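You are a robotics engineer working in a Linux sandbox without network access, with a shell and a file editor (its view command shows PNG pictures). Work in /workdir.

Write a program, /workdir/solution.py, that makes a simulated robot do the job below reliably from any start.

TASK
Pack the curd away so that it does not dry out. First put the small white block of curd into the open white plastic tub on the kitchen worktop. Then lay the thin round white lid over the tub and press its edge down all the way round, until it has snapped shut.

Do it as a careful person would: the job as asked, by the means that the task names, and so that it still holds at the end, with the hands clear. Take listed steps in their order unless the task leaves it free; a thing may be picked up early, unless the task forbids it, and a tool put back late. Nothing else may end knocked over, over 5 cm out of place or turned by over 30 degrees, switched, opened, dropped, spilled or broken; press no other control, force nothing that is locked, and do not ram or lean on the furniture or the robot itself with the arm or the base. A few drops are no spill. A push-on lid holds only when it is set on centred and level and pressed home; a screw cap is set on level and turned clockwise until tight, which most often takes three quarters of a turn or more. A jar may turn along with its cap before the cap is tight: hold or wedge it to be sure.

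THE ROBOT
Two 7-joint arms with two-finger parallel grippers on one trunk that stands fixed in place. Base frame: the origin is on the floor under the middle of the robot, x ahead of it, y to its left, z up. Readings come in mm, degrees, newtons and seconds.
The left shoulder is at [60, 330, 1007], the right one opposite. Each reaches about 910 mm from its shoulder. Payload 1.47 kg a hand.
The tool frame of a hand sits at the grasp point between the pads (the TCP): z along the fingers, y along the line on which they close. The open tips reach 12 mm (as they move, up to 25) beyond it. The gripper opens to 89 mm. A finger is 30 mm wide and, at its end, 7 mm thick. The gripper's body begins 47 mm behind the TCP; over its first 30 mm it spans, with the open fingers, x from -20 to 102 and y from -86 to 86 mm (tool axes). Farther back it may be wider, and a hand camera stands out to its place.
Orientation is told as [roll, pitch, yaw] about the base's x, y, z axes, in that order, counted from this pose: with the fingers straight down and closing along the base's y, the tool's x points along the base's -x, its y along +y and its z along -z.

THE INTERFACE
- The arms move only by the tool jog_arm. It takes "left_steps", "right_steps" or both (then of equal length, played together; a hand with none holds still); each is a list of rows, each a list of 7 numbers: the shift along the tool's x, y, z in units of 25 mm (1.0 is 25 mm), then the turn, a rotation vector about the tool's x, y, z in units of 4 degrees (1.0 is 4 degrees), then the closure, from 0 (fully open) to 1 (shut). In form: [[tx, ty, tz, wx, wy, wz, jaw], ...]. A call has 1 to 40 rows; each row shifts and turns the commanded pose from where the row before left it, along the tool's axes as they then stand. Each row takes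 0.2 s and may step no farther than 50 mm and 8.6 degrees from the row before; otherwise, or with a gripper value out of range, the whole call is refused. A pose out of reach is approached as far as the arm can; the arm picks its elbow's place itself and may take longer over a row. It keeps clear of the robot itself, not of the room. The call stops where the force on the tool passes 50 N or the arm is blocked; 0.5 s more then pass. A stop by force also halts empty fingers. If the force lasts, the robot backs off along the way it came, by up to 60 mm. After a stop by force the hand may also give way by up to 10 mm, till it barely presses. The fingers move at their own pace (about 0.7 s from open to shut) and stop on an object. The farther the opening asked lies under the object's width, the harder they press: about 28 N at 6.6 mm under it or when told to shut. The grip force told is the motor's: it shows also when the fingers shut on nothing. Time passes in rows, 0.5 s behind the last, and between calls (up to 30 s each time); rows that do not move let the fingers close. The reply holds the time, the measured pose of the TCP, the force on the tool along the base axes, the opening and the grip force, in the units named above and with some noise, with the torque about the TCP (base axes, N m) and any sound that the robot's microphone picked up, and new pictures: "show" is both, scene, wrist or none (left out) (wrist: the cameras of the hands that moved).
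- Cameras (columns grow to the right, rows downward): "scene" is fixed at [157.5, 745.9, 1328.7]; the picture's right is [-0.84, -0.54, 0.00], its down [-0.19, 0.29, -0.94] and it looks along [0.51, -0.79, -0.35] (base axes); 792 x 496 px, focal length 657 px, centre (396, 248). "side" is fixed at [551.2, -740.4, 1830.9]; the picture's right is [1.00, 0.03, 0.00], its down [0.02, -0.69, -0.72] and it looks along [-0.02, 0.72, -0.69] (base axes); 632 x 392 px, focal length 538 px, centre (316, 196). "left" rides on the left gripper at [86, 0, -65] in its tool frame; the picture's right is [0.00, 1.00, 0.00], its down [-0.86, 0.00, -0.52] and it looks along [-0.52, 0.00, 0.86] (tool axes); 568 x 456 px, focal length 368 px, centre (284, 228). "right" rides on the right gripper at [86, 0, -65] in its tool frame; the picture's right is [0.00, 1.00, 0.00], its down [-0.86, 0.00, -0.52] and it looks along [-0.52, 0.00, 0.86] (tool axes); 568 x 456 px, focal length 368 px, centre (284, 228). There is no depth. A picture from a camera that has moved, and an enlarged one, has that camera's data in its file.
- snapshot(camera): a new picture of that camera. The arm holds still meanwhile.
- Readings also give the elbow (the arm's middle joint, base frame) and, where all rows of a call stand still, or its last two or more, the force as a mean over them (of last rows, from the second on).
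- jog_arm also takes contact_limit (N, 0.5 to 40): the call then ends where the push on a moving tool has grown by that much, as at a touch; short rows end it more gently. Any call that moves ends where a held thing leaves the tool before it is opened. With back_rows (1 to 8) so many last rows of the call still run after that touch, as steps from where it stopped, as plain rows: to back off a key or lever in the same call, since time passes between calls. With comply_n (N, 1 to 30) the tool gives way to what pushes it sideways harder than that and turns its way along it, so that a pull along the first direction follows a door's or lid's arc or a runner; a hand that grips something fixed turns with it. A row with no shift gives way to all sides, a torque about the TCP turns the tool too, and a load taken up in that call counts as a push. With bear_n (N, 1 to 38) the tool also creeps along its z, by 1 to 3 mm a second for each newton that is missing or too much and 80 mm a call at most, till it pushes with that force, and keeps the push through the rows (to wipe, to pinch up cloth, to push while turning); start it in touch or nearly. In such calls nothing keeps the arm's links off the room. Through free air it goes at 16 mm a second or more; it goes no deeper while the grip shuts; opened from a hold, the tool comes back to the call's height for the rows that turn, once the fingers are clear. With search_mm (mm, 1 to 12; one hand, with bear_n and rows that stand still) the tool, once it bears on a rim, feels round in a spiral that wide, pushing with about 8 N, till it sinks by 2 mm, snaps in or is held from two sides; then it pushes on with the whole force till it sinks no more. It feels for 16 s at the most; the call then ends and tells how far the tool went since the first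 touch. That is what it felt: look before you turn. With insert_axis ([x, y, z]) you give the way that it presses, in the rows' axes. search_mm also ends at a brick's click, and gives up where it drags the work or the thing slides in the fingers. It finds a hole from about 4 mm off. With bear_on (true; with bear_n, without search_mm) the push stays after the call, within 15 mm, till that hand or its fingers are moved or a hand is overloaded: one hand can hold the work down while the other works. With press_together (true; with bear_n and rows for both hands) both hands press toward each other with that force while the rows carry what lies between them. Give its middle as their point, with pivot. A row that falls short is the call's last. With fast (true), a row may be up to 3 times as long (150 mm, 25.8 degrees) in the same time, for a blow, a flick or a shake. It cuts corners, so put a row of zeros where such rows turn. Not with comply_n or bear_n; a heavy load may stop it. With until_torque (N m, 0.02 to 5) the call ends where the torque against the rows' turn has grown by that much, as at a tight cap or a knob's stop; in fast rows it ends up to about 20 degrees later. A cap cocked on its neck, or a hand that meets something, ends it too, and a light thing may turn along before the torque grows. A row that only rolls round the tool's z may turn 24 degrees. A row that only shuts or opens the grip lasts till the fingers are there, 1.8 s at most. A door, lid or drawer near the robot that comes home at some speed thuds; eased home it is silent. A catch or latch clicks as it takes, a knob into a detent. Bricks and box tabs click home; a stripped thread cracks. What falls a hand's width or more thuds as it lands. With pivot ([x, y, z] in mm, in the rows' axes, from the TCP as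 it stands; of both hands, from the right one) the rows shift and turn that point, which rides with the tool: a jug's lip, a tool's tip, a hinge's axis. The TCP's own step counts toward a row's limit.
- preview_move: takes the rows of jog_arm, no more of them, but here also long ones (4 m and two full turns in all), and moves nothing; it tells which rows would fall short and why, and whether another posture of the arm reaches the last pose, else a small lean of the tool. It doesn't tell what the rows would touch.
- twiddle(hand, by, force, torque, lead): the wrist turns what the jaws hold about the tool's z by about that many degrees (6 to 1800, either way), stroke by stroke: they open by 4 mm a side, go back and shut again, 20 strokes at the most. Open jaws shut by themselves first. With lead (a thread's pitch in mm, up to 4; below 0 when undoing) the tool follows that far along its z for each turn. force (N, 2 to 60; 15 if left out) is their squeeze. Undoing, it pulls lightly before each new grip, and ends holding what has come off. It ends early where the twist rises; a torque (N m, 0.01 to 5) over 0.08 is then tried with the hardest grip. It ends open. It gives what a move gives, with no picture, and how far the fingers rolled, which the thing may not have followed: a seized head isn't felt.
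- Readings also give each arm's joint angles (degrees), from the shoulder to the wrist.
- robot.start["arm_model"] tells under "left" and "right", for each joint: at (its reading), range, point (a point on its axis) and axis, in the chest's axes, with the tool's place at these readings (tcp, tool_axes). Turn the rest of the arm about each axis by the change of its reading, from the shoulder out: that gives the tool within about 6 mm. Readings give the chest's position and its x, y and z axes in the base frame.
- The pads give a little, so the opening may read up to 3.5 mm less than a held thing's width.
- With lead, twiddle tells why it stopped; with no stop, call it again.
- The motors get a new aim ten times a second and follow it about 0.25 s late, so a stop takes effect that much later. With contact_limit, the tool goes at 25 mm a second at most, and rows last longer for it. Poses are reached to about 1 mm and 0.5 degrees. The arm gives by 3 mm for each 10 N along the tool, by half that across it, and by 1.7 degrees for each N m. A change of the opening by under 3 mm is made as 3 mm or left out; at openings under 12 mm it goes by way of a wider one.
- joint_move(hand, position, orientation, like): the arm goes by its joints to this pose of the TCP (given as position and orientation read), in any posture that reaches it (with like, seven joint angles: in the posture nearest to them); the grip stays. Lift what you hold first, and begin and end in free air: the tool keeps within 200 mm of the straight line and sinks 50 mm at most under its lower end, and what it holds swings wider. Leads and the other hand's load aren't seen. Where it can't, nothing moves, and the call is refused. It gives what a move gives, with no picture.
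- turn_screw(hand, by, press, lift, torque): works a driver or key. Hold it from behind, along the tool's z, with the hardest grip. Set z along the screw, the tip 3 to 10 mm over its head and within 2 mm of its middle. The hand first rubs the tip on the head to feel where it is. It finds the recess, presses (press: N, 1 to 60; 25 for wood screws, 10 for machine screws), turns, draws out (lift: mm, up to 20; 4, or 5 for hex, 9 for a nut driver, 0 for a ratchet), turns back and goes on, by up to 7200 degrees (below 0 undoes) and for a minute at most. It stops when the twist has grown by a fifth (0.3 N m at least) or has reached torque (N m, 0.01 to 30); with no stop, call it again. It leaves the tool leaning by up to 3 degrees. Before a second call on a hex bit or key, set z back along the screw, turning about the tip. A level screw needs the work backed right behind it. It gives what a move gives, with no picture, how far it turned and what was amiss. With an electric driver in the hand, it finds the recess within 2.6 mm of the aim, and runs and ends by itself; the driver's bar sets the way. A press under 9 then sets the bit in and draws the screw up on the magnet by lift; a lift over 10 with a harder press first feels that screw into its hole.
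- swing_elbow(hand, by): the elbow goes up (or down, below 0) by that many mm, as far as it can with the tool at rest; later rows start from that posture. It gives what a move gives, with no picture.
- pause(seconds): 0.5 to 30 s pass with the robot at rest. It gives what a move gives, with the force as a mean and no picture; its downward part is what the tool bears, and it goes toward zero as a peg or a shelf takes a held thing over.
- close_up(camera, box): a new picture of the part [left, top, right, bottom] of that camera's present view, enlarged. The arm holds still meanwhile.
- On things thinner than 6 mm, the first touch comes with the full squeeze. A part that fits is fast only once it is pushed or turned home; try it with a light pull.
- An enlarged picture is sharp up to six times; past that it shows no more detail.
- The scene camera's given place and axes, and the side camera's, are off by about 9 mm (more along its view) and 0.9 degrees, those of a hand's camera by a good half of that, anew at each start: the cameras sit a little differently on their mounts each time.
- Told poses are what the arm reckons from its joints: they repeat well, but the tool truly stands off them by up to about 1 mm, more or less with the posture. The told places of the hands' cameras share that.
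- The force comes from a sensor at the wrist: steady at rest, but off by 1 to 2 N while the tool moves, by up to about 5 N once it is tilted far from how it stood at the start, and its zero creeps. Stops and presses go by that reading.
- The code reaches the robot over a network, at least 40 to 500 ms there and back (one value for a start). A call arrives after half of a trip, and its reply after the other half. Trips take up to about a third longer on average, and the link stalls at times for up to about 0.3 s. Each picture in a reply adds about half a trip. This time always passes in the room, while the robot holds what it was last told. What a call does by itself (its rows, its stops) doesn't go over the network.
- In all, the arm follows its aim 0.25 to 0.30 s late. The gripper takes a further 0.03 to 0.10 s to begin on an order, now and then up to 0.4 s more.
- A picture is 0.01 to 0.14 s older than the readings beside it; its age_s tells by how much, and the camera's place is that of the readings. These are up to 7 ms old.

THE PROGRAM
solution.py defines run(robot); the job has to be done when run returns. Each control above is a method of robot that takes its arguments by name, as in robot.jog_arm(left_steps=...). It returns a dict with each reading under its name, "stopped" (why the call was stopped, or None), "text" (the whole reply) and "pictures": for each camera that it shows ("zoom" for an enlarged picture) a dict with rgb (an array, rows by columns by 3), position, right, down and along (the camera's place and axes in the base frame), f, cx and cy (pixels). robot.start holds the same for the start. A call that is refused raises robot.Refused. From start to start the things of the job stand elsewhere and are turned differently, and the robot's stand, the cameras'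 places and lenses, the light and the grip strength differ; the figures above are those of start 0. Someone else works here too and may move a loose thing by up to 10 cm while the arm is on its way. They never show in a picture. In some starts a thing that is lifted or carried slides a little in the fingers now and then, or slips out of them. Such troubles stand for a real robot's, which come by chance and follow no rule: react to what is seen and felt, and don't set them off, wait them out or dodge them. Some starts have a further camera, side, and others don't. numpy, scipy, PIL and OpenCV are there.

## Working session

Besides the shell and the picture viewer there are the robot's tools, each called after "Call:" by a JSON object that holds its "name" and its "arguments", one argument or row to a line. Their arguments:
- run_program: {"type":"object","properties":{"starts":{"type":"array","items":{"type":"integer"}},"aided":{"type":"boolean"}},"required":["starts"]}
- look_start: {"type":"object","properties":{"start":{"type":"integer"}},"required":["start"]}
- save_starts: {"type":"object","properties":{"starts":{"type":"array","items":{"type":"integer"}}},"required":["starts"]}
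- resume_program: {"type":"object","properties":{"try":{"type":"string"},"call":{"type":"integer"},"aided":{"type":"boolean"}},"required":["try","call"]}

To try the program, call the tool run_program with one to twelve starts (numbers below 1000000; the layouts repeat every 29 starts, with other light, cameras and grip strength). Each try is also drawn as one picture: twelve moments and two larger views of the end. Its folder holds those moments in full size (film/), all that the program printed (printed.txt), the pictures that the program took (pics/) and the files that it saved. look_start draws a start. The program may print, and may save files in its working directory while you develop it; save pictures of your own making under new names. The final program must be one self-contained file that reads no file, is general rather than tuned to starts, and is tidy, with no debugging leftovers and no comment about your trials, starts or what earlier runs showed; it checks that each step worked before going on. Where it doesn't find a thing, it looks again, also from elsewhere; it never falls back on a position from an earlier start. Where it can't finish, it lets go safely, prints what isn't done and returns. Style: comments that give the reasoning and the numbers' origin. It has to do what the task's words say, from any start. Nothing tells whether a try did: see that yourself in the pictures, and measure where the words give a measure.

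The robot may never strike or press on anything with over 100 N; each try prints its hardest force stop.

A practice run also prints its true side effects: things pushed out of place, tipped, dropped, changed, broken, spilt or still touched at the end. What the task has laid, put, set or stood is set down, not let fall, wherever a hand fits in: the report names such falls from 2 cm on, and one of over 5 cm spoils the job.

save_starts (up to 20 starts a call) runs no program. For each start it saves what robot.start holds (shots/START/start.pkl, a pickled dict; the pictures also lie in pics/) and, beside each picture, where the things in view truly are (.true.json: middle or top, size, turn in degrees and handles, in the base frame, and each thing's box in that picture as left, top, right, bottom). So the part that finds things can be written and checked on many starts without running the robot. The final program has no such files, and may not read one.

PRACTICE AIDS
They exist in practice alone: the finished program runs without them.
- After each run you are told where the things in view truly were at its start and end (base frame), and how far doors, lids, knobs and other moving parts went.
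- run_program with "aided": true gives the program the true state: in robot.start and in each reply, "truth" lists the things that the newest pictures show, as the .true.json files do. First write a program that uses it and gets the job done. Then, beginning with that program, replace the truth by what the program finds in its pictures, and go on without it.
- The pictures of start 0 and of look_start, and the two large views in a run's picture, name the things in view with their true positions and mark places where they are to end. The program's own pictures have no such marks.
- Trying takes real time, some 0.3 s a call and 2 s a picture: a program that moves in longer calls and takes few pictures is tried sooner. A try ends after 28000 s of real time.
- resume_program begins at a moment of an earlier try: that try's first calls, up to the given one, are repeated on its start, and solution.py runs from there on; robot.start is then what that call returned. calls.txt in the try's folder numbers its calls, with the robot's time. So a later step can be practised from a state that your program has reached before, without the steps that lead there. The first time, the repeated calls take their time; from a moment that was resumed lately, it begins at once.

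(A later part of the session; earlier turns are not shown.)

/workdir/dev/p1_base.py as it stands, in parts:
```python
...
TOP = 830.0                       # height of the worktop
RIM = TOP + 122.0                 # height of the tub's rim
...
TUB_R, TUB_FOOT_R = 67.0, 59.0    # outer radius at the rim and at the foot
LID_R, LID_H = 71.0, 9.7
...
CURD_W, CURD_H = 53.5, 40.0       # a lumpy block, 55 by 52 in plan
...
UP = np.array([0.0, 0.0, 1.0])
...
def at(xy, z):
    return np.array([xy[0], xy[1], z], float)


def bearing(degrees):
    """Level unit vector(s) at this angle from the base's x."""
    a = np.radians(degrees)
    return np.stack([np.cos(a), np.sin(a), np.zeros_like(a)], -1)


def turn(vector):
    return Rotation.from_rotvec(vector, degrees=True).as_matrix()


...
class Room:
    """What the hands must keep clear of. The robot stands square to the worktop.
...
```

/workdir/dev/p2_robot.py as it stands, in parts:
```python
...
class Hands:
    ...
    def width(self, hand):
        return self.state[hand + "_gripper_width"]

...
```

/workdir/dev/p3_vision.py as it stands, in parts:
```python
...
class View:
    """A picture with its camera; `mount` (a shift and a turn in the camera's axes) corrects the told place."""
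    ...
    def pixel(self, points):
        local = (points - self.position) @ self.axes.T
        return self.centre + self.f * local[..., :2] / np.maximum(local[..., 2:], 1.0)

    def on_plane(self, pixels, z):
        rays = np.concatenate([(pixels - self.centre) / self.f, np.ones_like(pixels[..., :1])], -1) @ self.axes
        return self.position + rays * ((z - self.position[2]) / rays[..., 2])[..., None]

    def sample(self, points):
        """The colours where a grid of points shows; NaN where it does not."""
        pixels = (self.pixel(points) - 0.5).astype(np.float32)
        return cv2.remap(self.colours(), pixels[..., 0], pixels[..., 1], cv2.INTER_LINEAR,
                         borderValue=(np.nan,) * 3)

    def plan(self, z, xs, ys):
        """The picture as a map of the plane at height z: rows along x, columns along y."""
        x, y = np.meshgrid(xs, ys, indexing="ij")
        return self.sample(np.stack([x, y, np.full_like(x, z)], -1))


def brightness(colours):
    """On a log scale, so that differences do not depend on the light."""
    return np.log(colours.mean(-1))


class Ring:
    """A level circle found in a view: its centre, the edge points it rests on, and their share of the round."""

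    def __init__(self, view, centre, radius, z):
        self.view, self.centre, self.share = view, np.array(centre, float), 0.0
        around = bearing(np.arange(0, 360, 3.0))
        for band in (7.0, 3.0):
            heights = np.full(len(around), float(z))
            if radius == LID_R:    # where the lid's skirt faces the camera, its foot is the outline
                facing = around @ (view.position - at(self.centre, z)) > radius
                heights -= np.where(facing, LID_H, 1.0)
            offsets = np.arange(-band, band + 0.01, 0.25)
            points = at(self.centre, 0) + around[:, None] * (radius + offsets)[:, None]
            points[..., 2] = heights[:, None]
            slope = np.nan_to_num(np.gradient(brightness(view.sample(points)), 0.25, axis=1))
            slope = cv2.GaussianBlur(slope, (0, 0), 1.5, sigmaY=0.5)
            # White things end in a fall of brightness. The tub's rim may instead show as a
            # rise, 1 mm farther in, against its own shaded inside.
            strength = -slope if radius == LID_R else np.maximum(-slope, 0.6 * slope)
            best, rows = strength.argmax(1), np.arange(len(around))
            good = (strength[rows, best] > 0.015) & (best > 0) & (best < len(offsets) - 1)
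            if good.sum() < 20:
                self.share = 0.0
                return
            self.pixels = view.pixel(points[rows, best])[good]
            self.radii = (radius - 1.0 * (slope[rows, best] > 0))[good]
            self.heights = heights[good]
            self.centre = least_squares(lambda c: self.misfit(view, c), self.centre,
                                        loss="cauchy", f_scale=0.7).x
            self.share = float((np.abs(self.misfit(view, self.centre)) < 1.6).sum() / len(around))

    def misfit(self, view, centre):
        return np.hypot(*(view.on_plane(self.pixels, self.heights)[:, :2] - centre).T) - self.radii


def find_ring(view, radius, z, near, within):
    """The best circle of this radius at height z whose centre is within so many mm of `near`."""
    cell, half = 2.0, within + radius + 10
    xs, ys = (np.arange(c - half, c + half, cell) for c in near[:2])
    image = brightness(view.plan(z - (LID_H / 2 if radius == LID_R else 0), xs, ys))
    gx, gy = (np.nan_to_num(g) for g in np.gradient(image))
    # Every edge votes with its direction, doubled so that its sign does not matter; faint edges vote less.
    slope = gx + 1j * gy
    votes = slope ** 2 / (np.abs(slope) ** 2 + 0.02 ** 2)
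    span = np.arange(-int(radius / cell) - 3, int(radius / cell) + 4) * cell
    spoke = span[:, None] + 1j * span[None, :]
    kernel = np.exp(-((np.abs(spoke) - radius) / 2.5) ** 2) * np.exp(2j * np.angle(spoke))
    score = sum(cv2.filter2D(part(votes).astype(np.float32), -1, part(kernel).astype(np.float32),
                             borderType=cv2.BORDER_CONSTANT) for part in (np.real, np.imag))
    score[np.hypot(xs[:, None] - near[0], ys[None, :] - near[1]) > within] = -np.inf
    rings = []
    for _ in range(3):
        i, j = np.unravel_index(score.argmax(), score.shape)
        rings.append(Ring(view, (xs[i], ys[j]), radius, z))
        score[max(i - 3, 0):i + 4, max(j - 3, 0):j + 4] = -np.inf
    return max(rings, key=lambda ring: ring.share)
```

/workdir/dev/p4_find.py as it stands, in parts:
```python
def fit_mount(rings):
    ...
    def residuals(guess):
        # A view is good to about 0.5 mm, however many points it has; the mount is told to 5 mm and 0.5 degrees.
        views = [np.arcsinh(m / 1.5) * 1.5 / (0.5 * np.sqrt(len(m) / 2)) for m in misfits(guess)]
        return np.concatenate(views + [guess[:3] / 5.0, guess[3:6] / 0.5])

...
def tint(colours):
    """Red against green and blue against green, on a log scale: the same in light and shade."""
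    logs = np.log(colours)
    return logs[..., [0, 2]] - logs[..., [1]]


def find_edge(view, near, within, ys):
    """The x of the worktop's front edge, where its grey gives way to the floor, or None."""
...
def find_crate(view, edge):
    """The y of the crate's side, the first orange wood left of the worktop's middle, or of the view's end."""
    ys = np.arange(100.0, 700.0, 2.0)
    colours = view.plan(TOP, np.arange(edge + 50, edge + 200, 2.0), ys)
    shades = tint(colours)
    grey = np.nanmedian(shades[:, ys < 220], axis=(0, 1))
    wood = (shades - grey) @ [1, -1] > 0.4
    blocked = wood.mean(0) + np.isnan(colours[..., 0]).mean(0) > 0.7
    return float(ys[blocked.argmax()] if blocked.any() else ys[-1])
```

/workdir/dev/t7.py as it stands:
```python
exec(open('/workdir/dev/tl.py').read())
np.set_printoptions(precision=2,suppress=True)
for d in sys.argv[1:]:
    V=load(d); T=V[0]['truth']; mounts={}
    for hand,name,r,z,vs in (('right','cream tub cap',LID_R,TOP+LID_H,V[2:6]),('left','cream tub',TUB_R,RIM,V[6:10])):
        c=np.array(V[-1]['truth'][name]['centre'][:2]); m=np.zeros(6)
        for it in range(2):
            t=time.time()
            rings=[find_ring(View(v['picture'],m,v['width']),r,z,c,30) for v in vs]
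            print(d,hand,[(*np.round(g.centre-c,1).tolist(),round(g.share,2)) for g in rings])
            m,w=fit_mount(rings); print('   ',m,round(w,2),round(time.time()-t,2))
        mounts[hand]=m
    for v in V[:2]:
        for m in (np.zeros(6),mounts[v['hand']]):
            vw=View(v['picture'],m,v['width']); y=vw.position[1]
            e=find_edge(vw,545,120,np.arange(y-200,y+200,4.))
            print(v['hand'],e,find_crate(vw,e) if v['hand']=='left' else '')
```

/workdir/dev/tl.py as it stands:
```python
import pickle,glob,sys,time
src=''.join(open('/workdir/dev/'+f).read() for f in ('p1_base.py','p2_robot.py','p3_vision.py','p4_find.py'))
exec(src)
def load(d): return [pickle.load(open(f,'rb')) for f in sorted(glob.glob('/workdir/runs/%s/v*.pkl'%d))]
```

View /tmp/a.png

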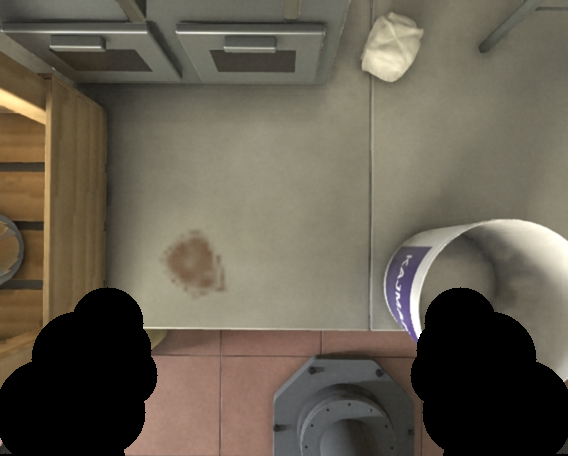

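```bash
cd /workdir/dev; python3 - <<'E'
s=open('p3_vision.py').read()
a=s.index('class Ring:'); b=s.index('def find_ring')
s=s[:a]+'''class Ring:
    """A level circle fitted to the outline of the lid or of the tub's rim.

    `share` is the part of the round on which the outline was found, `scale` its size over the true
    size (more than 1: it is nearer to the camera than thought).
    """

    def __init__(self, view, centre, radius, z):
        self.view, self.centre, self.scale, self.share = view, np.array(centre[:2], float), 1.0, 0.0
        around = bearing(np.arange(0, 360, 3.0))
        for band in (7.0, 4.0, 2.5):
            heights = np.full(len(around), float(z))
            if radius == LID_R:    # where the lid's skirt faces the camera, its foot is the outline
                facing = around @ (view.position - at(self.centre, z)) > radius
                heights -= np.where(facing, LID_H, 1.0)
            offsets = np.arange(-band, band + 0.01, 0.25)
            points = at(self.centre, 0) + around[:, None] * (radius * self.scale + offsets)[:, None]
            points[..., 2] = heights[:, None]
            slope = np.nan_to_num(np.gradient(brightness(view.sample(points)), 0.25, axis=1))
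            slope = cv2.GaussianBlur(slope, (0, 0), 1.5, sigmaY=0.5)
            # White things end in a fall of brightness. The tub's rim may instead show as a
            # rise, 1 mm farther in, against its own shaded inside.
            strength = -slope if radius == LID_R else np.maximum(-slope, 0.6 * slope)
            best, rows = strength.argmax(1), np.arange(len(around))
            good = (strength[rows, best] > 0.015) & (best > 0) & (best < len(offsets) - 1)
            if good.sum() < 20:
                self.share = 0.0
                return
            self.pixels = view.pixel(points[rows, best])[good]
            self.radii = (radius - 1.0 * (slope[rows, best] > 0))[good]
            self.heights = heights[good]
            fit = least_squares(lambda g: self.misfit(view, g[:2], g[2]), [*self.centre, self.scale],
                                bounds=([-np.inf, -np.inf, 0.95], [np.inf, np.inf, 1.05]),
                                x_scale=[1, 1, 0.015], loss="cauchy", f_scale=1.0)
            self.centre, self.scale = fit.x[:2], fit.x[2]
            self.share = float((np.abs(fit.fun) < 1.2).sum() / len(around))

    def misfit(self, view, centre, scale=1.0):
        return np.hypot(*(view.on_plane(self.pixels, self.heights)[:, :2] - centre).T) - self.radii * scale


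'''+s[b:]
open('p3_vision.py','w').write(s)
s=open('p4_find.py').read()
s=s.replace("@ [1, -1] > 0.4","@ [1, -1] > 0.18")
s+='''def silhouette(view, z, xs, ys, rounds):
    """Which cells of a plan at height z are covered by the hull of these (centre, radius, height) circles."""
    points = np.vstack([at(c, h) + r * bearing(np.arange(0, 360, 10.0)) for c, r, h in rounds])
    flat = view.on_plane(view.pixel(points), z)
    cells = np.column_stack([(flat[:, 1] - ys[0]) / (ys[1] - ys[0]), (flat[:, 0] - xs[0]) / (xs[1] - xs[0])])
    hull = cv2.convexHull(np.clip(cells, -1e4, 1e4).round().astype(np.int32))
    return cv2.fillConvexPoly(np.zeros((len(xs), len(ys)), np.uint8), hull, 1) > 0


def fit_block(view, outline, z):
    """Centre, turn and misfit of the curd-sized block whose outline, seen on the plane z, is nearest to this one."""
    corners = np.array(list(itertools.product((-1, 1), repeat=3)), float)
    body = np.vstack([corners * [CURD_W / 2 - 4, CURD_W / 2 - 4, CURD_H / 2 - 7],
                      corners * [CURD_W / 2 - 11, CURD_W / 2 - 11, CURD_H / 2],
                      bearing(np.arange(0, 360, 90.0)) * CURD_W / 2])
    ways = bearing(np.arange(0, 360, 10.0))[:, :2]
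    middle, fits = (outline.max(0) + outline.min(0)) / 2, []
    for yaw in range(0, 90, 3):
        shape = view.on_plane(view.pixel(at(middle, z) + body @ turn(UP * yaw).T), z)[:, :2]
        gap = (outline @ ways.T).max(0) - (shape @ ways.T).max(0)
        shift = 2 * gap @ ways / len(ways)
        rest = gap - ways @ shift
        fits.append((np.hypot(rest.std(), 0.5 * rest.mean()), yaw, middle + shift))
    misfit, yaw, centre = min(fits, key=lambda fit: fit[0])
    return centre, float(yaw), float(misfit)


def find_curd(view, room, lid):
    """Centre, turn and misfit of the best curd-like bright patch on the worktop, or None."""
    z, cell = TOP + CURD_H / 2, 1.5
    xs, ys = np.arange(room.edge - 30, room.edge + 400, cell), np.arange(-450.0, room.crate + 15, cell)
    colours = view.plan(z, xs, ys)
    image = brightness(colours)
    x, y = np.meshgrid(xs, ys, indexing="ij")
    free = np.isfinite(image) & ((x < room.edge + 285) | (y < room.stereo + 15))
    if room.tub is not None:
        free &= ~silhouette(view, z, xs, ys, [(room.tub, TUB_FOOT_R + 5, TOP), (room.tub, TUB_R + 5, RIM)])
    if lid is not None:
        free &= ~silhouette(view, z, xs, ys, [(lid, LID_R + 5, TOP), (lid, LID_R + 5, TOP + LID_H)])
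    bare = free & (x > room.edge + 10)
    if bare.sum() < 3000:
        return None
    # The worktop's own brightness: a median over three times the curd's width.
    filled = np.where(bare, image, np.median(image[bare]))
    ground = cv2.medianBlur(np.clip(filled * 40, 0, 255).astype(np.uint8), 107) / 40.0
    pale = np.linalg.norm(np.nan_to_num(tint(colours)) - np.median(tint(colours[bare]), 0), axis=-1) < 0.2
    disc = cv2.getStructuringElement(cv2.MORPH_ELLIPSE, (5, 5))
    found = []
    for step in (0.1, 0.2, 0.3):
        mask = (free & pale & (np.nan_to_num(image) > ground + step)).astype(np.uint8)
        mask = cv2.morphologyEx(cv2.morphologyEx(mask, cv2.MORPH_OPEN, disc), cv2.MORPH_CLOSE, disc)
        count, labels, stats, _ = cv2.connectedComponentsWithStats(mask)
        for k in range(1, count):
            patch = labels == k
            # The curd is at least a third brighter than the grey worktop, and 50 mm across.
            if 1100 < stats[k, 4] * cell ** 2 < 5500 and np.nanpercentile((image - ground)[patch], 80) > 0.3:
                found.append(fit_block(view, np.column_stack([x[patch], y[patch]]), z))
    return min((fit for fit in found if fit[2] < 4.0), key=lambda fit: fit[2], default=None)


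'''
open('p4_find.py','w').write(s)
E
python3 t7.py 013_start5 013_start10
cat > t9.py <<'E'
exec(open('/workdir/dev/tl.py').read())
import json
np.set_printoptions(precision=1,suppress=True,linewidth=200)
L={}
for n in range(29):
    T={}
    for f in glob.glob('/workdir/shots/%d/pics/*.true.json'%n):
        for t in json.load(open(f))['things']: T[t['name']]=t
    s=pickle.load(open('/workdir/shots/%d/start.pkl'%n,'rb'))
    g=lambda k: T[k]['centre'][:2] if k in T else None
    L[n]=dict(curd=g('curd block'),yaw=T.get('curd block',{}).get('yaw'),tub=g('cream tub'),lid=g('cream tub cap'),crate=g('low crate'),knob=g('stereo volume knob'),stereo=g('stereo'),jar=g('honey jar'))
    v=View(s['pictures']['left'],np.zeros(6),88.7)
    e=find_edge(v,545,120,np.arange(v.position[1]-300,v.position[1]+100,4.))
    print(n,L[n]['curd'],L[n]['yaw'],L[n]['tub'],L[n]['lid'],L[n]['crate'],L[n]['stereo'],e,np.array(s['left_position']))
pickle.dump(L,open('L.pkl','wb'))
E
python3 t9.py
```

```text
013_start5 right [(-1.0, 4.0, 1.0), (2.7, 4.4, 1.0), (-4.0, 1.0, 1.0), (-1.4, 4.1, 1.0)]
    [ 3.98 -1.65 11.87 -0.14  0.08  0.  ] 0.21 0.13
013_start5 right [(1.0, -0.2, 1.0), (0.6, 0.1, 1.0), (0.5, -0.0, 1.0), (0.6, -0.1, 1.0)]
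    [ 3.99 -1.64 11.86 -0.14  0.08  0.  ] 0.21 0.09
013_start5 left [(-4.6, -1.4, 1.0), (-3.7, 1.2, 0.99), (-2.6, -3.7, 0.99), (-4.5, -1.2, 0.97)]
    [-1.73 -1.6   4.41  0.2  -0.1  -0.01] 0.2 0.1
013_start5 left [(-1.2, -0.8, 1.0), (-1.1, -0.9, 0.99), (-1.0, -0.9, 0.99), (-1.0, -0.8, 0.97)]
    [-1.71 -1.57  4.41  0.2  -0.11 -0.01] 0.18 0.11
left 519.5 382.0
left 524.0 382.0
right 521.0 
right 525.0 
013_start10 right [(-2.0, -6.1, 1.0), (-5.5, -3.0, 1.0), (2.4, -4.7, 1.0), (-2.1, -5.2, 1.0)]
    [-3.22 -1.06 -1.43  0.07 -0.37 -0.03] 0.2 0.1
013_start10 right [(-0.8, -0.8, 1.0), (-0.8, -0.7, 1.0), (-0.8, -0.6, 1.0), (-0.8, -0.4, 1.0)]
    [-3.24 -1.09 -1.41  0.07 -0.36 -0.03] 0.21 0.09
013_start10 left [(-4.1, -1.0, 0.99), (-5.2, 1.9, 1.0), (-1.8, -3.2, 1.0), (-4.5, -1.0, 1.0)]
    [-3.41 -1.89  7.53 -0.06  0.04  0.01] 0.28 0.1
013_start10 left [(-1.0, 1.1, 0.99), (-1.5, 0.8, 1.0), (-1.4, 0.6, 1.0), (-1.2, 1.0, 0.99)]
    [-3.39 -1.91  7.55 -0.06  0.04  0.01] 0.29 0.11
left 571.5 270.0
left 574.0 272.0
right 571.0 
right 572.0 
0 [677.0, 315.0] -87.0 [632.0, 72.0] None None None 441.0 [ 339.1  196.3 1183.1]
1 [745.0, 194.0] 2.0 [642.0, -3.0] None [635.0, 597.0] None 557.5 [ 354.3  601.5 1205.4]
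2 [569.0, 349.0] -48.0 [638.0, 61.0] None None None 446.0 [ 340.   193.5 1198. ]
3 [619.0, 267.0] 180.0 [648.0, 125.0] None None None 476.0 [ 329.6  211.9 1207.5]
4 [648.0, 327.0] 108.0 [605.0, 157.0] None None None 608.0 [ 286.9  661.  1186.7]
5 [820.0, 85.0] -23.0 [575.0, 26.0] None None None 442.5 [ 350.   175.2 1163.5]
6 [701.0, 295.0] 91.0 [686.0, 129.0] [630.0, -100.0] None None 445.0 [ 384.5  257.8 1193.3]
7 [662.0, 349.0] -4.0 [612.0, 57.0] None None None 454.0 [ 357.   160.8 1228.7]
8 [677.0, 315.0] 38.0 [661.0, 103.0] None None None 567.0 [ 311.1  641.8 1188.6]
9 [791.0, 43.0] -168.0 [603.0, 77.0] None None None 446.0 [ 346.3  183.2 1203.1]
10 [734.0, 174.0] -174.0 [747.0, -57.0] [680.0, -300.0] [685.0, 481.0] None 652.0 [ 374.2  578.2 1174.1]
11 [654.0, 239.0] 59.0 [602.0, 22.0] [630.0, -200.0] None None 472.0 [ 427.4  247.3 1212.5]
12 [585.0, 365.0] 127.0 [670.0, 122.0] [630.0, -100.0] None None 453.0 [ 359.6  291.3 1272. ]
13 [557.0, 356.0] 105.0 [656.0, 111.0] None None None 448.0 [ 329.3  212.8 1235.1]
14 [628.0, 113.0] -68.0 [626.0, -28.0] None None None 450.0 [ 372.7  119.8 1181.6]
15 [791.0, 89.0] -37.0 [633.0, 80.0] None None None 447.0 [ 339.8  194.3 1254.6]
16 [712.0, 261.0] 171.0 [701.0, 24.0] None None None 554.0 [ 340.   195.2 1204.4]
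17 [719.0, 370.0] -168.0 [676.0, 33.0] [630.0, -150.0] None None 447.5 [ 325.4  218.4 1253.9]
18 [740.0, 283.0] -176.0 [611.0, 156.0] None None None 429.5 [ 304.9  246.4 1206.5]
19 [682.0, 324.0] 53.0 [669.0, 157.0] None None None 515.0 [ 325.3  218.7 1232.3]
20 [707.0, 321.0] 149.0 [821.0, 145.0] None None None 557.0 [ 303.   648.4 1225.2]
21 [638.0, 276.0] -101.0 [640.0, 50.0] None None None 444.0 [ 351.6  171.8 1196.4]
22 [604.0, 265.0] -160.0 [677.0, 33.0] [630.0, -250.0] None None 449.5 [ 361.5  151.5 1245.5]
23 [554.0, 315.0] 37.0 [650.0, 158.0] None None None None [ 321.3  224.1 1198. ]
24 [695.0, 307.0] 100.0 [712.0, 11.0] [630.0, -150.0] None None 518.5 [ 355.1  164.1 1259.7]
25 [749.0, 269.0] -62.0 [728.0, 44.0] None None None 484.5 [ 335.8  201.8 1258.5]
26 [628.0, 374.0] 35.0 [641.0, 146.0] [630.0, -150.0] None None 445.5 [ 339.   195.5 1243.3]
27 [699.0, 347.0] -103.0 [670.0, 139.0] None None None 559.5 [ 299.9  650.3 1177.9]
28 [742.0, 340.0] -165.0 [664.0, 207.0] None None None None [ 342.8  309.7 1244.8]
```

```bash
cd /workdir/dev; sed -i 's/bounds=(\[-np.inf, -np.inf, 0.95\], \[np.inf, np.inf, 1.05\])/bounds=([-np.inf, -np.inf, 0.92], [np.inf, np.inf, 1.08])/' p3_vision.py
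sed -i 's|guess\[:3\] / 5.0, guess|guess[:3] / [5.0, 5.0, 8.0], guess|; s|the mount is told to 5 mm and 0.5 degrees|the mount is told to 5 to 8 mm and 0.5 degrees|' p4_find.py
cat > t10.py <<'E'
exec(open('/workdir/dev/tl.py').read())
np.set_printoptions(precision=1,suppress=True,linewidth=200)
L=pickle.load(open('L.pkl','rb'))
def show(tag,v,room,lid,c,yaw):
    t=time.time(); r=find_curd(v,room,lid)
    u=v.pixel(at(c,850))
    print(tag,'px',u.round(),None if r is None else (r[0]-c,round((r[1]-yaw+45)%90-45),round(r[2],1)),round(time.time()-t,2))
for d,n,e,cr in (('013_start5',5,520,384),('013_start10',10,570,271)):
    room=Room(e,cr); room.tub=np.array(L[n]['tub']); V=load(d)
    for v in V: show(d,View(v['picture'],np.zeros(6),v['width']),room,V[-1]['truth']['cream tub cap']['centre'][:2],L[n]['curd'],L[n]['yaw'])
for n in range(29):
    s=pickle.load(open('/workdir/shots/%d/start.pkl'%n,'rb'))
    room=Room(520,L[n]['curd'][1]+90 if n not in(5,9,15) else 384); room.tub=np.array(L[n]['tub'])
    show(n,View(s['pictures']['left'],np.zeros(6),88.7),room,L[n]['lid'],L[n]['curd'],L[n]['yaw'])
E
python3 t10.py
```

```text
013_start5 px [384.  45.] (array([-5.7, -6.7]), 5, 1.9) 0.04
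013_start5 px [15. 45.] None 0.03
013_start5 px [-25. -97.] None 0.02
013_start5 px [-160.  257.] None 0.02
013_start5 px [ 335. -211.] None 0.02
013_start5 px [ 17. -33.] None 0.02
013_start5 px [106.  45.] (array([-7.7, -0.7]), 5, 3.0) 0.03
013_start5 px [ 37. 262.] (array([-4. ,  1.8]), 2, 2.2) 0.04
013_start5 px [293. -21.] None 0.03
013_start5 px [117. 115.] (array([-5.3, -1.9]), -1, 1.9) 0.04
013_start10 px [299. 126.] (array([-3. , -1.8]), 0, 1.5) 0.03
013_start10 px [-70. 129.] None 0.02
013_start10 px [-331.  126.] None 0.02
013_start10 px [-241.  677.] None 0.02
013_start10 px [ -65. -369.] None 0.02
013_start10 px [-402.  115.] None 0.02
013_start10 px [ 84. 353.] None 0.02
013_start10 px [260. 522.] None 0.02
013_start10 px [ -2. 156.] None 0.02
013_start10 px [  8. 448.] None 0.02
013_start10 px [285. 227.] (array([-7.6, -1. ]), 3, 2.1) 0.03
0 px [363. 331.] (array([-0.1, -3.2]), 0, 3.1) 0.04
1 px [ 37. 343.] None 0.03
2 px [395. 269.] (array([4.8, 1.6]), 3, 2.3) 0.04
3 px [321. 296.] (array([-3.3,  3.2]), -6, 2.2) 0.05
4 px [ 71. 341.] None 0.03
5 px [230. 397.] (array([ 9.3, -0.1]), -4, 1.7) 0.04
6 px [309. 317.] (array([-12.8,   1.3]), 2, 3.0) 0.04
7 px [403. 296.] (array([1.9, 8.9]), 1, 2.6) 0.05
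8 px [ 76. 342.] None 0.03
9 px [202. 368.] None 0.02
10 px [ 19. 346.] None 0.02
11 px [279. 260.] (array([5.1, 2.3]), -2, 1.9) 0.03
12 px [331. 238.] (array([-5.5, -4.1]), -1, 2.1) 0.04
13 px [380. 252.] (array([ 0.4, -1.3]), 0, 3.5) 0.03
14 px [279. 292.] (array([3.2, 8. ]), 2, 2.2) 0.03
15 px [227. 345.] None 0.03
16 px [325. 337.] (array([-4.7,  5.3]), -6, 2.0) 0.04
17 px [371. 324.] (array([5.4, 2.4]), -6, 2.1) 0.04
18 px [305. 362.] (array([-13.1,  -6.1]), 2, 2.5) 0.04
19 px [349. 319.] (array([  1., -11.]), 1, 2.3) 0.04
20 px [ 93. 340.] None 0.02
21 px [354. 300.] (array([ 5.3, 11.4]), -4, 1.9) 0.04
22 px [359. 256.] (array([-3.8,  0.3]), 4, 3.0) 0.03
23 px [348. 271.] None 0.02
24 px [367. 298.] (array([11.1,  5.5]), 5, 3.0) 0.04
25 px [320. 330.] (array([-0.5, -0.8]), -1, 3.2) 0.04
26 px [397. 281.] (array([-0.8,  6.7]), 10, 3.2) 0.04
27 px [ 93. 362.] None 0.03
28 px [302. 328.] (array([11.2, -5. ]), 18, 3.4) 0.05
```

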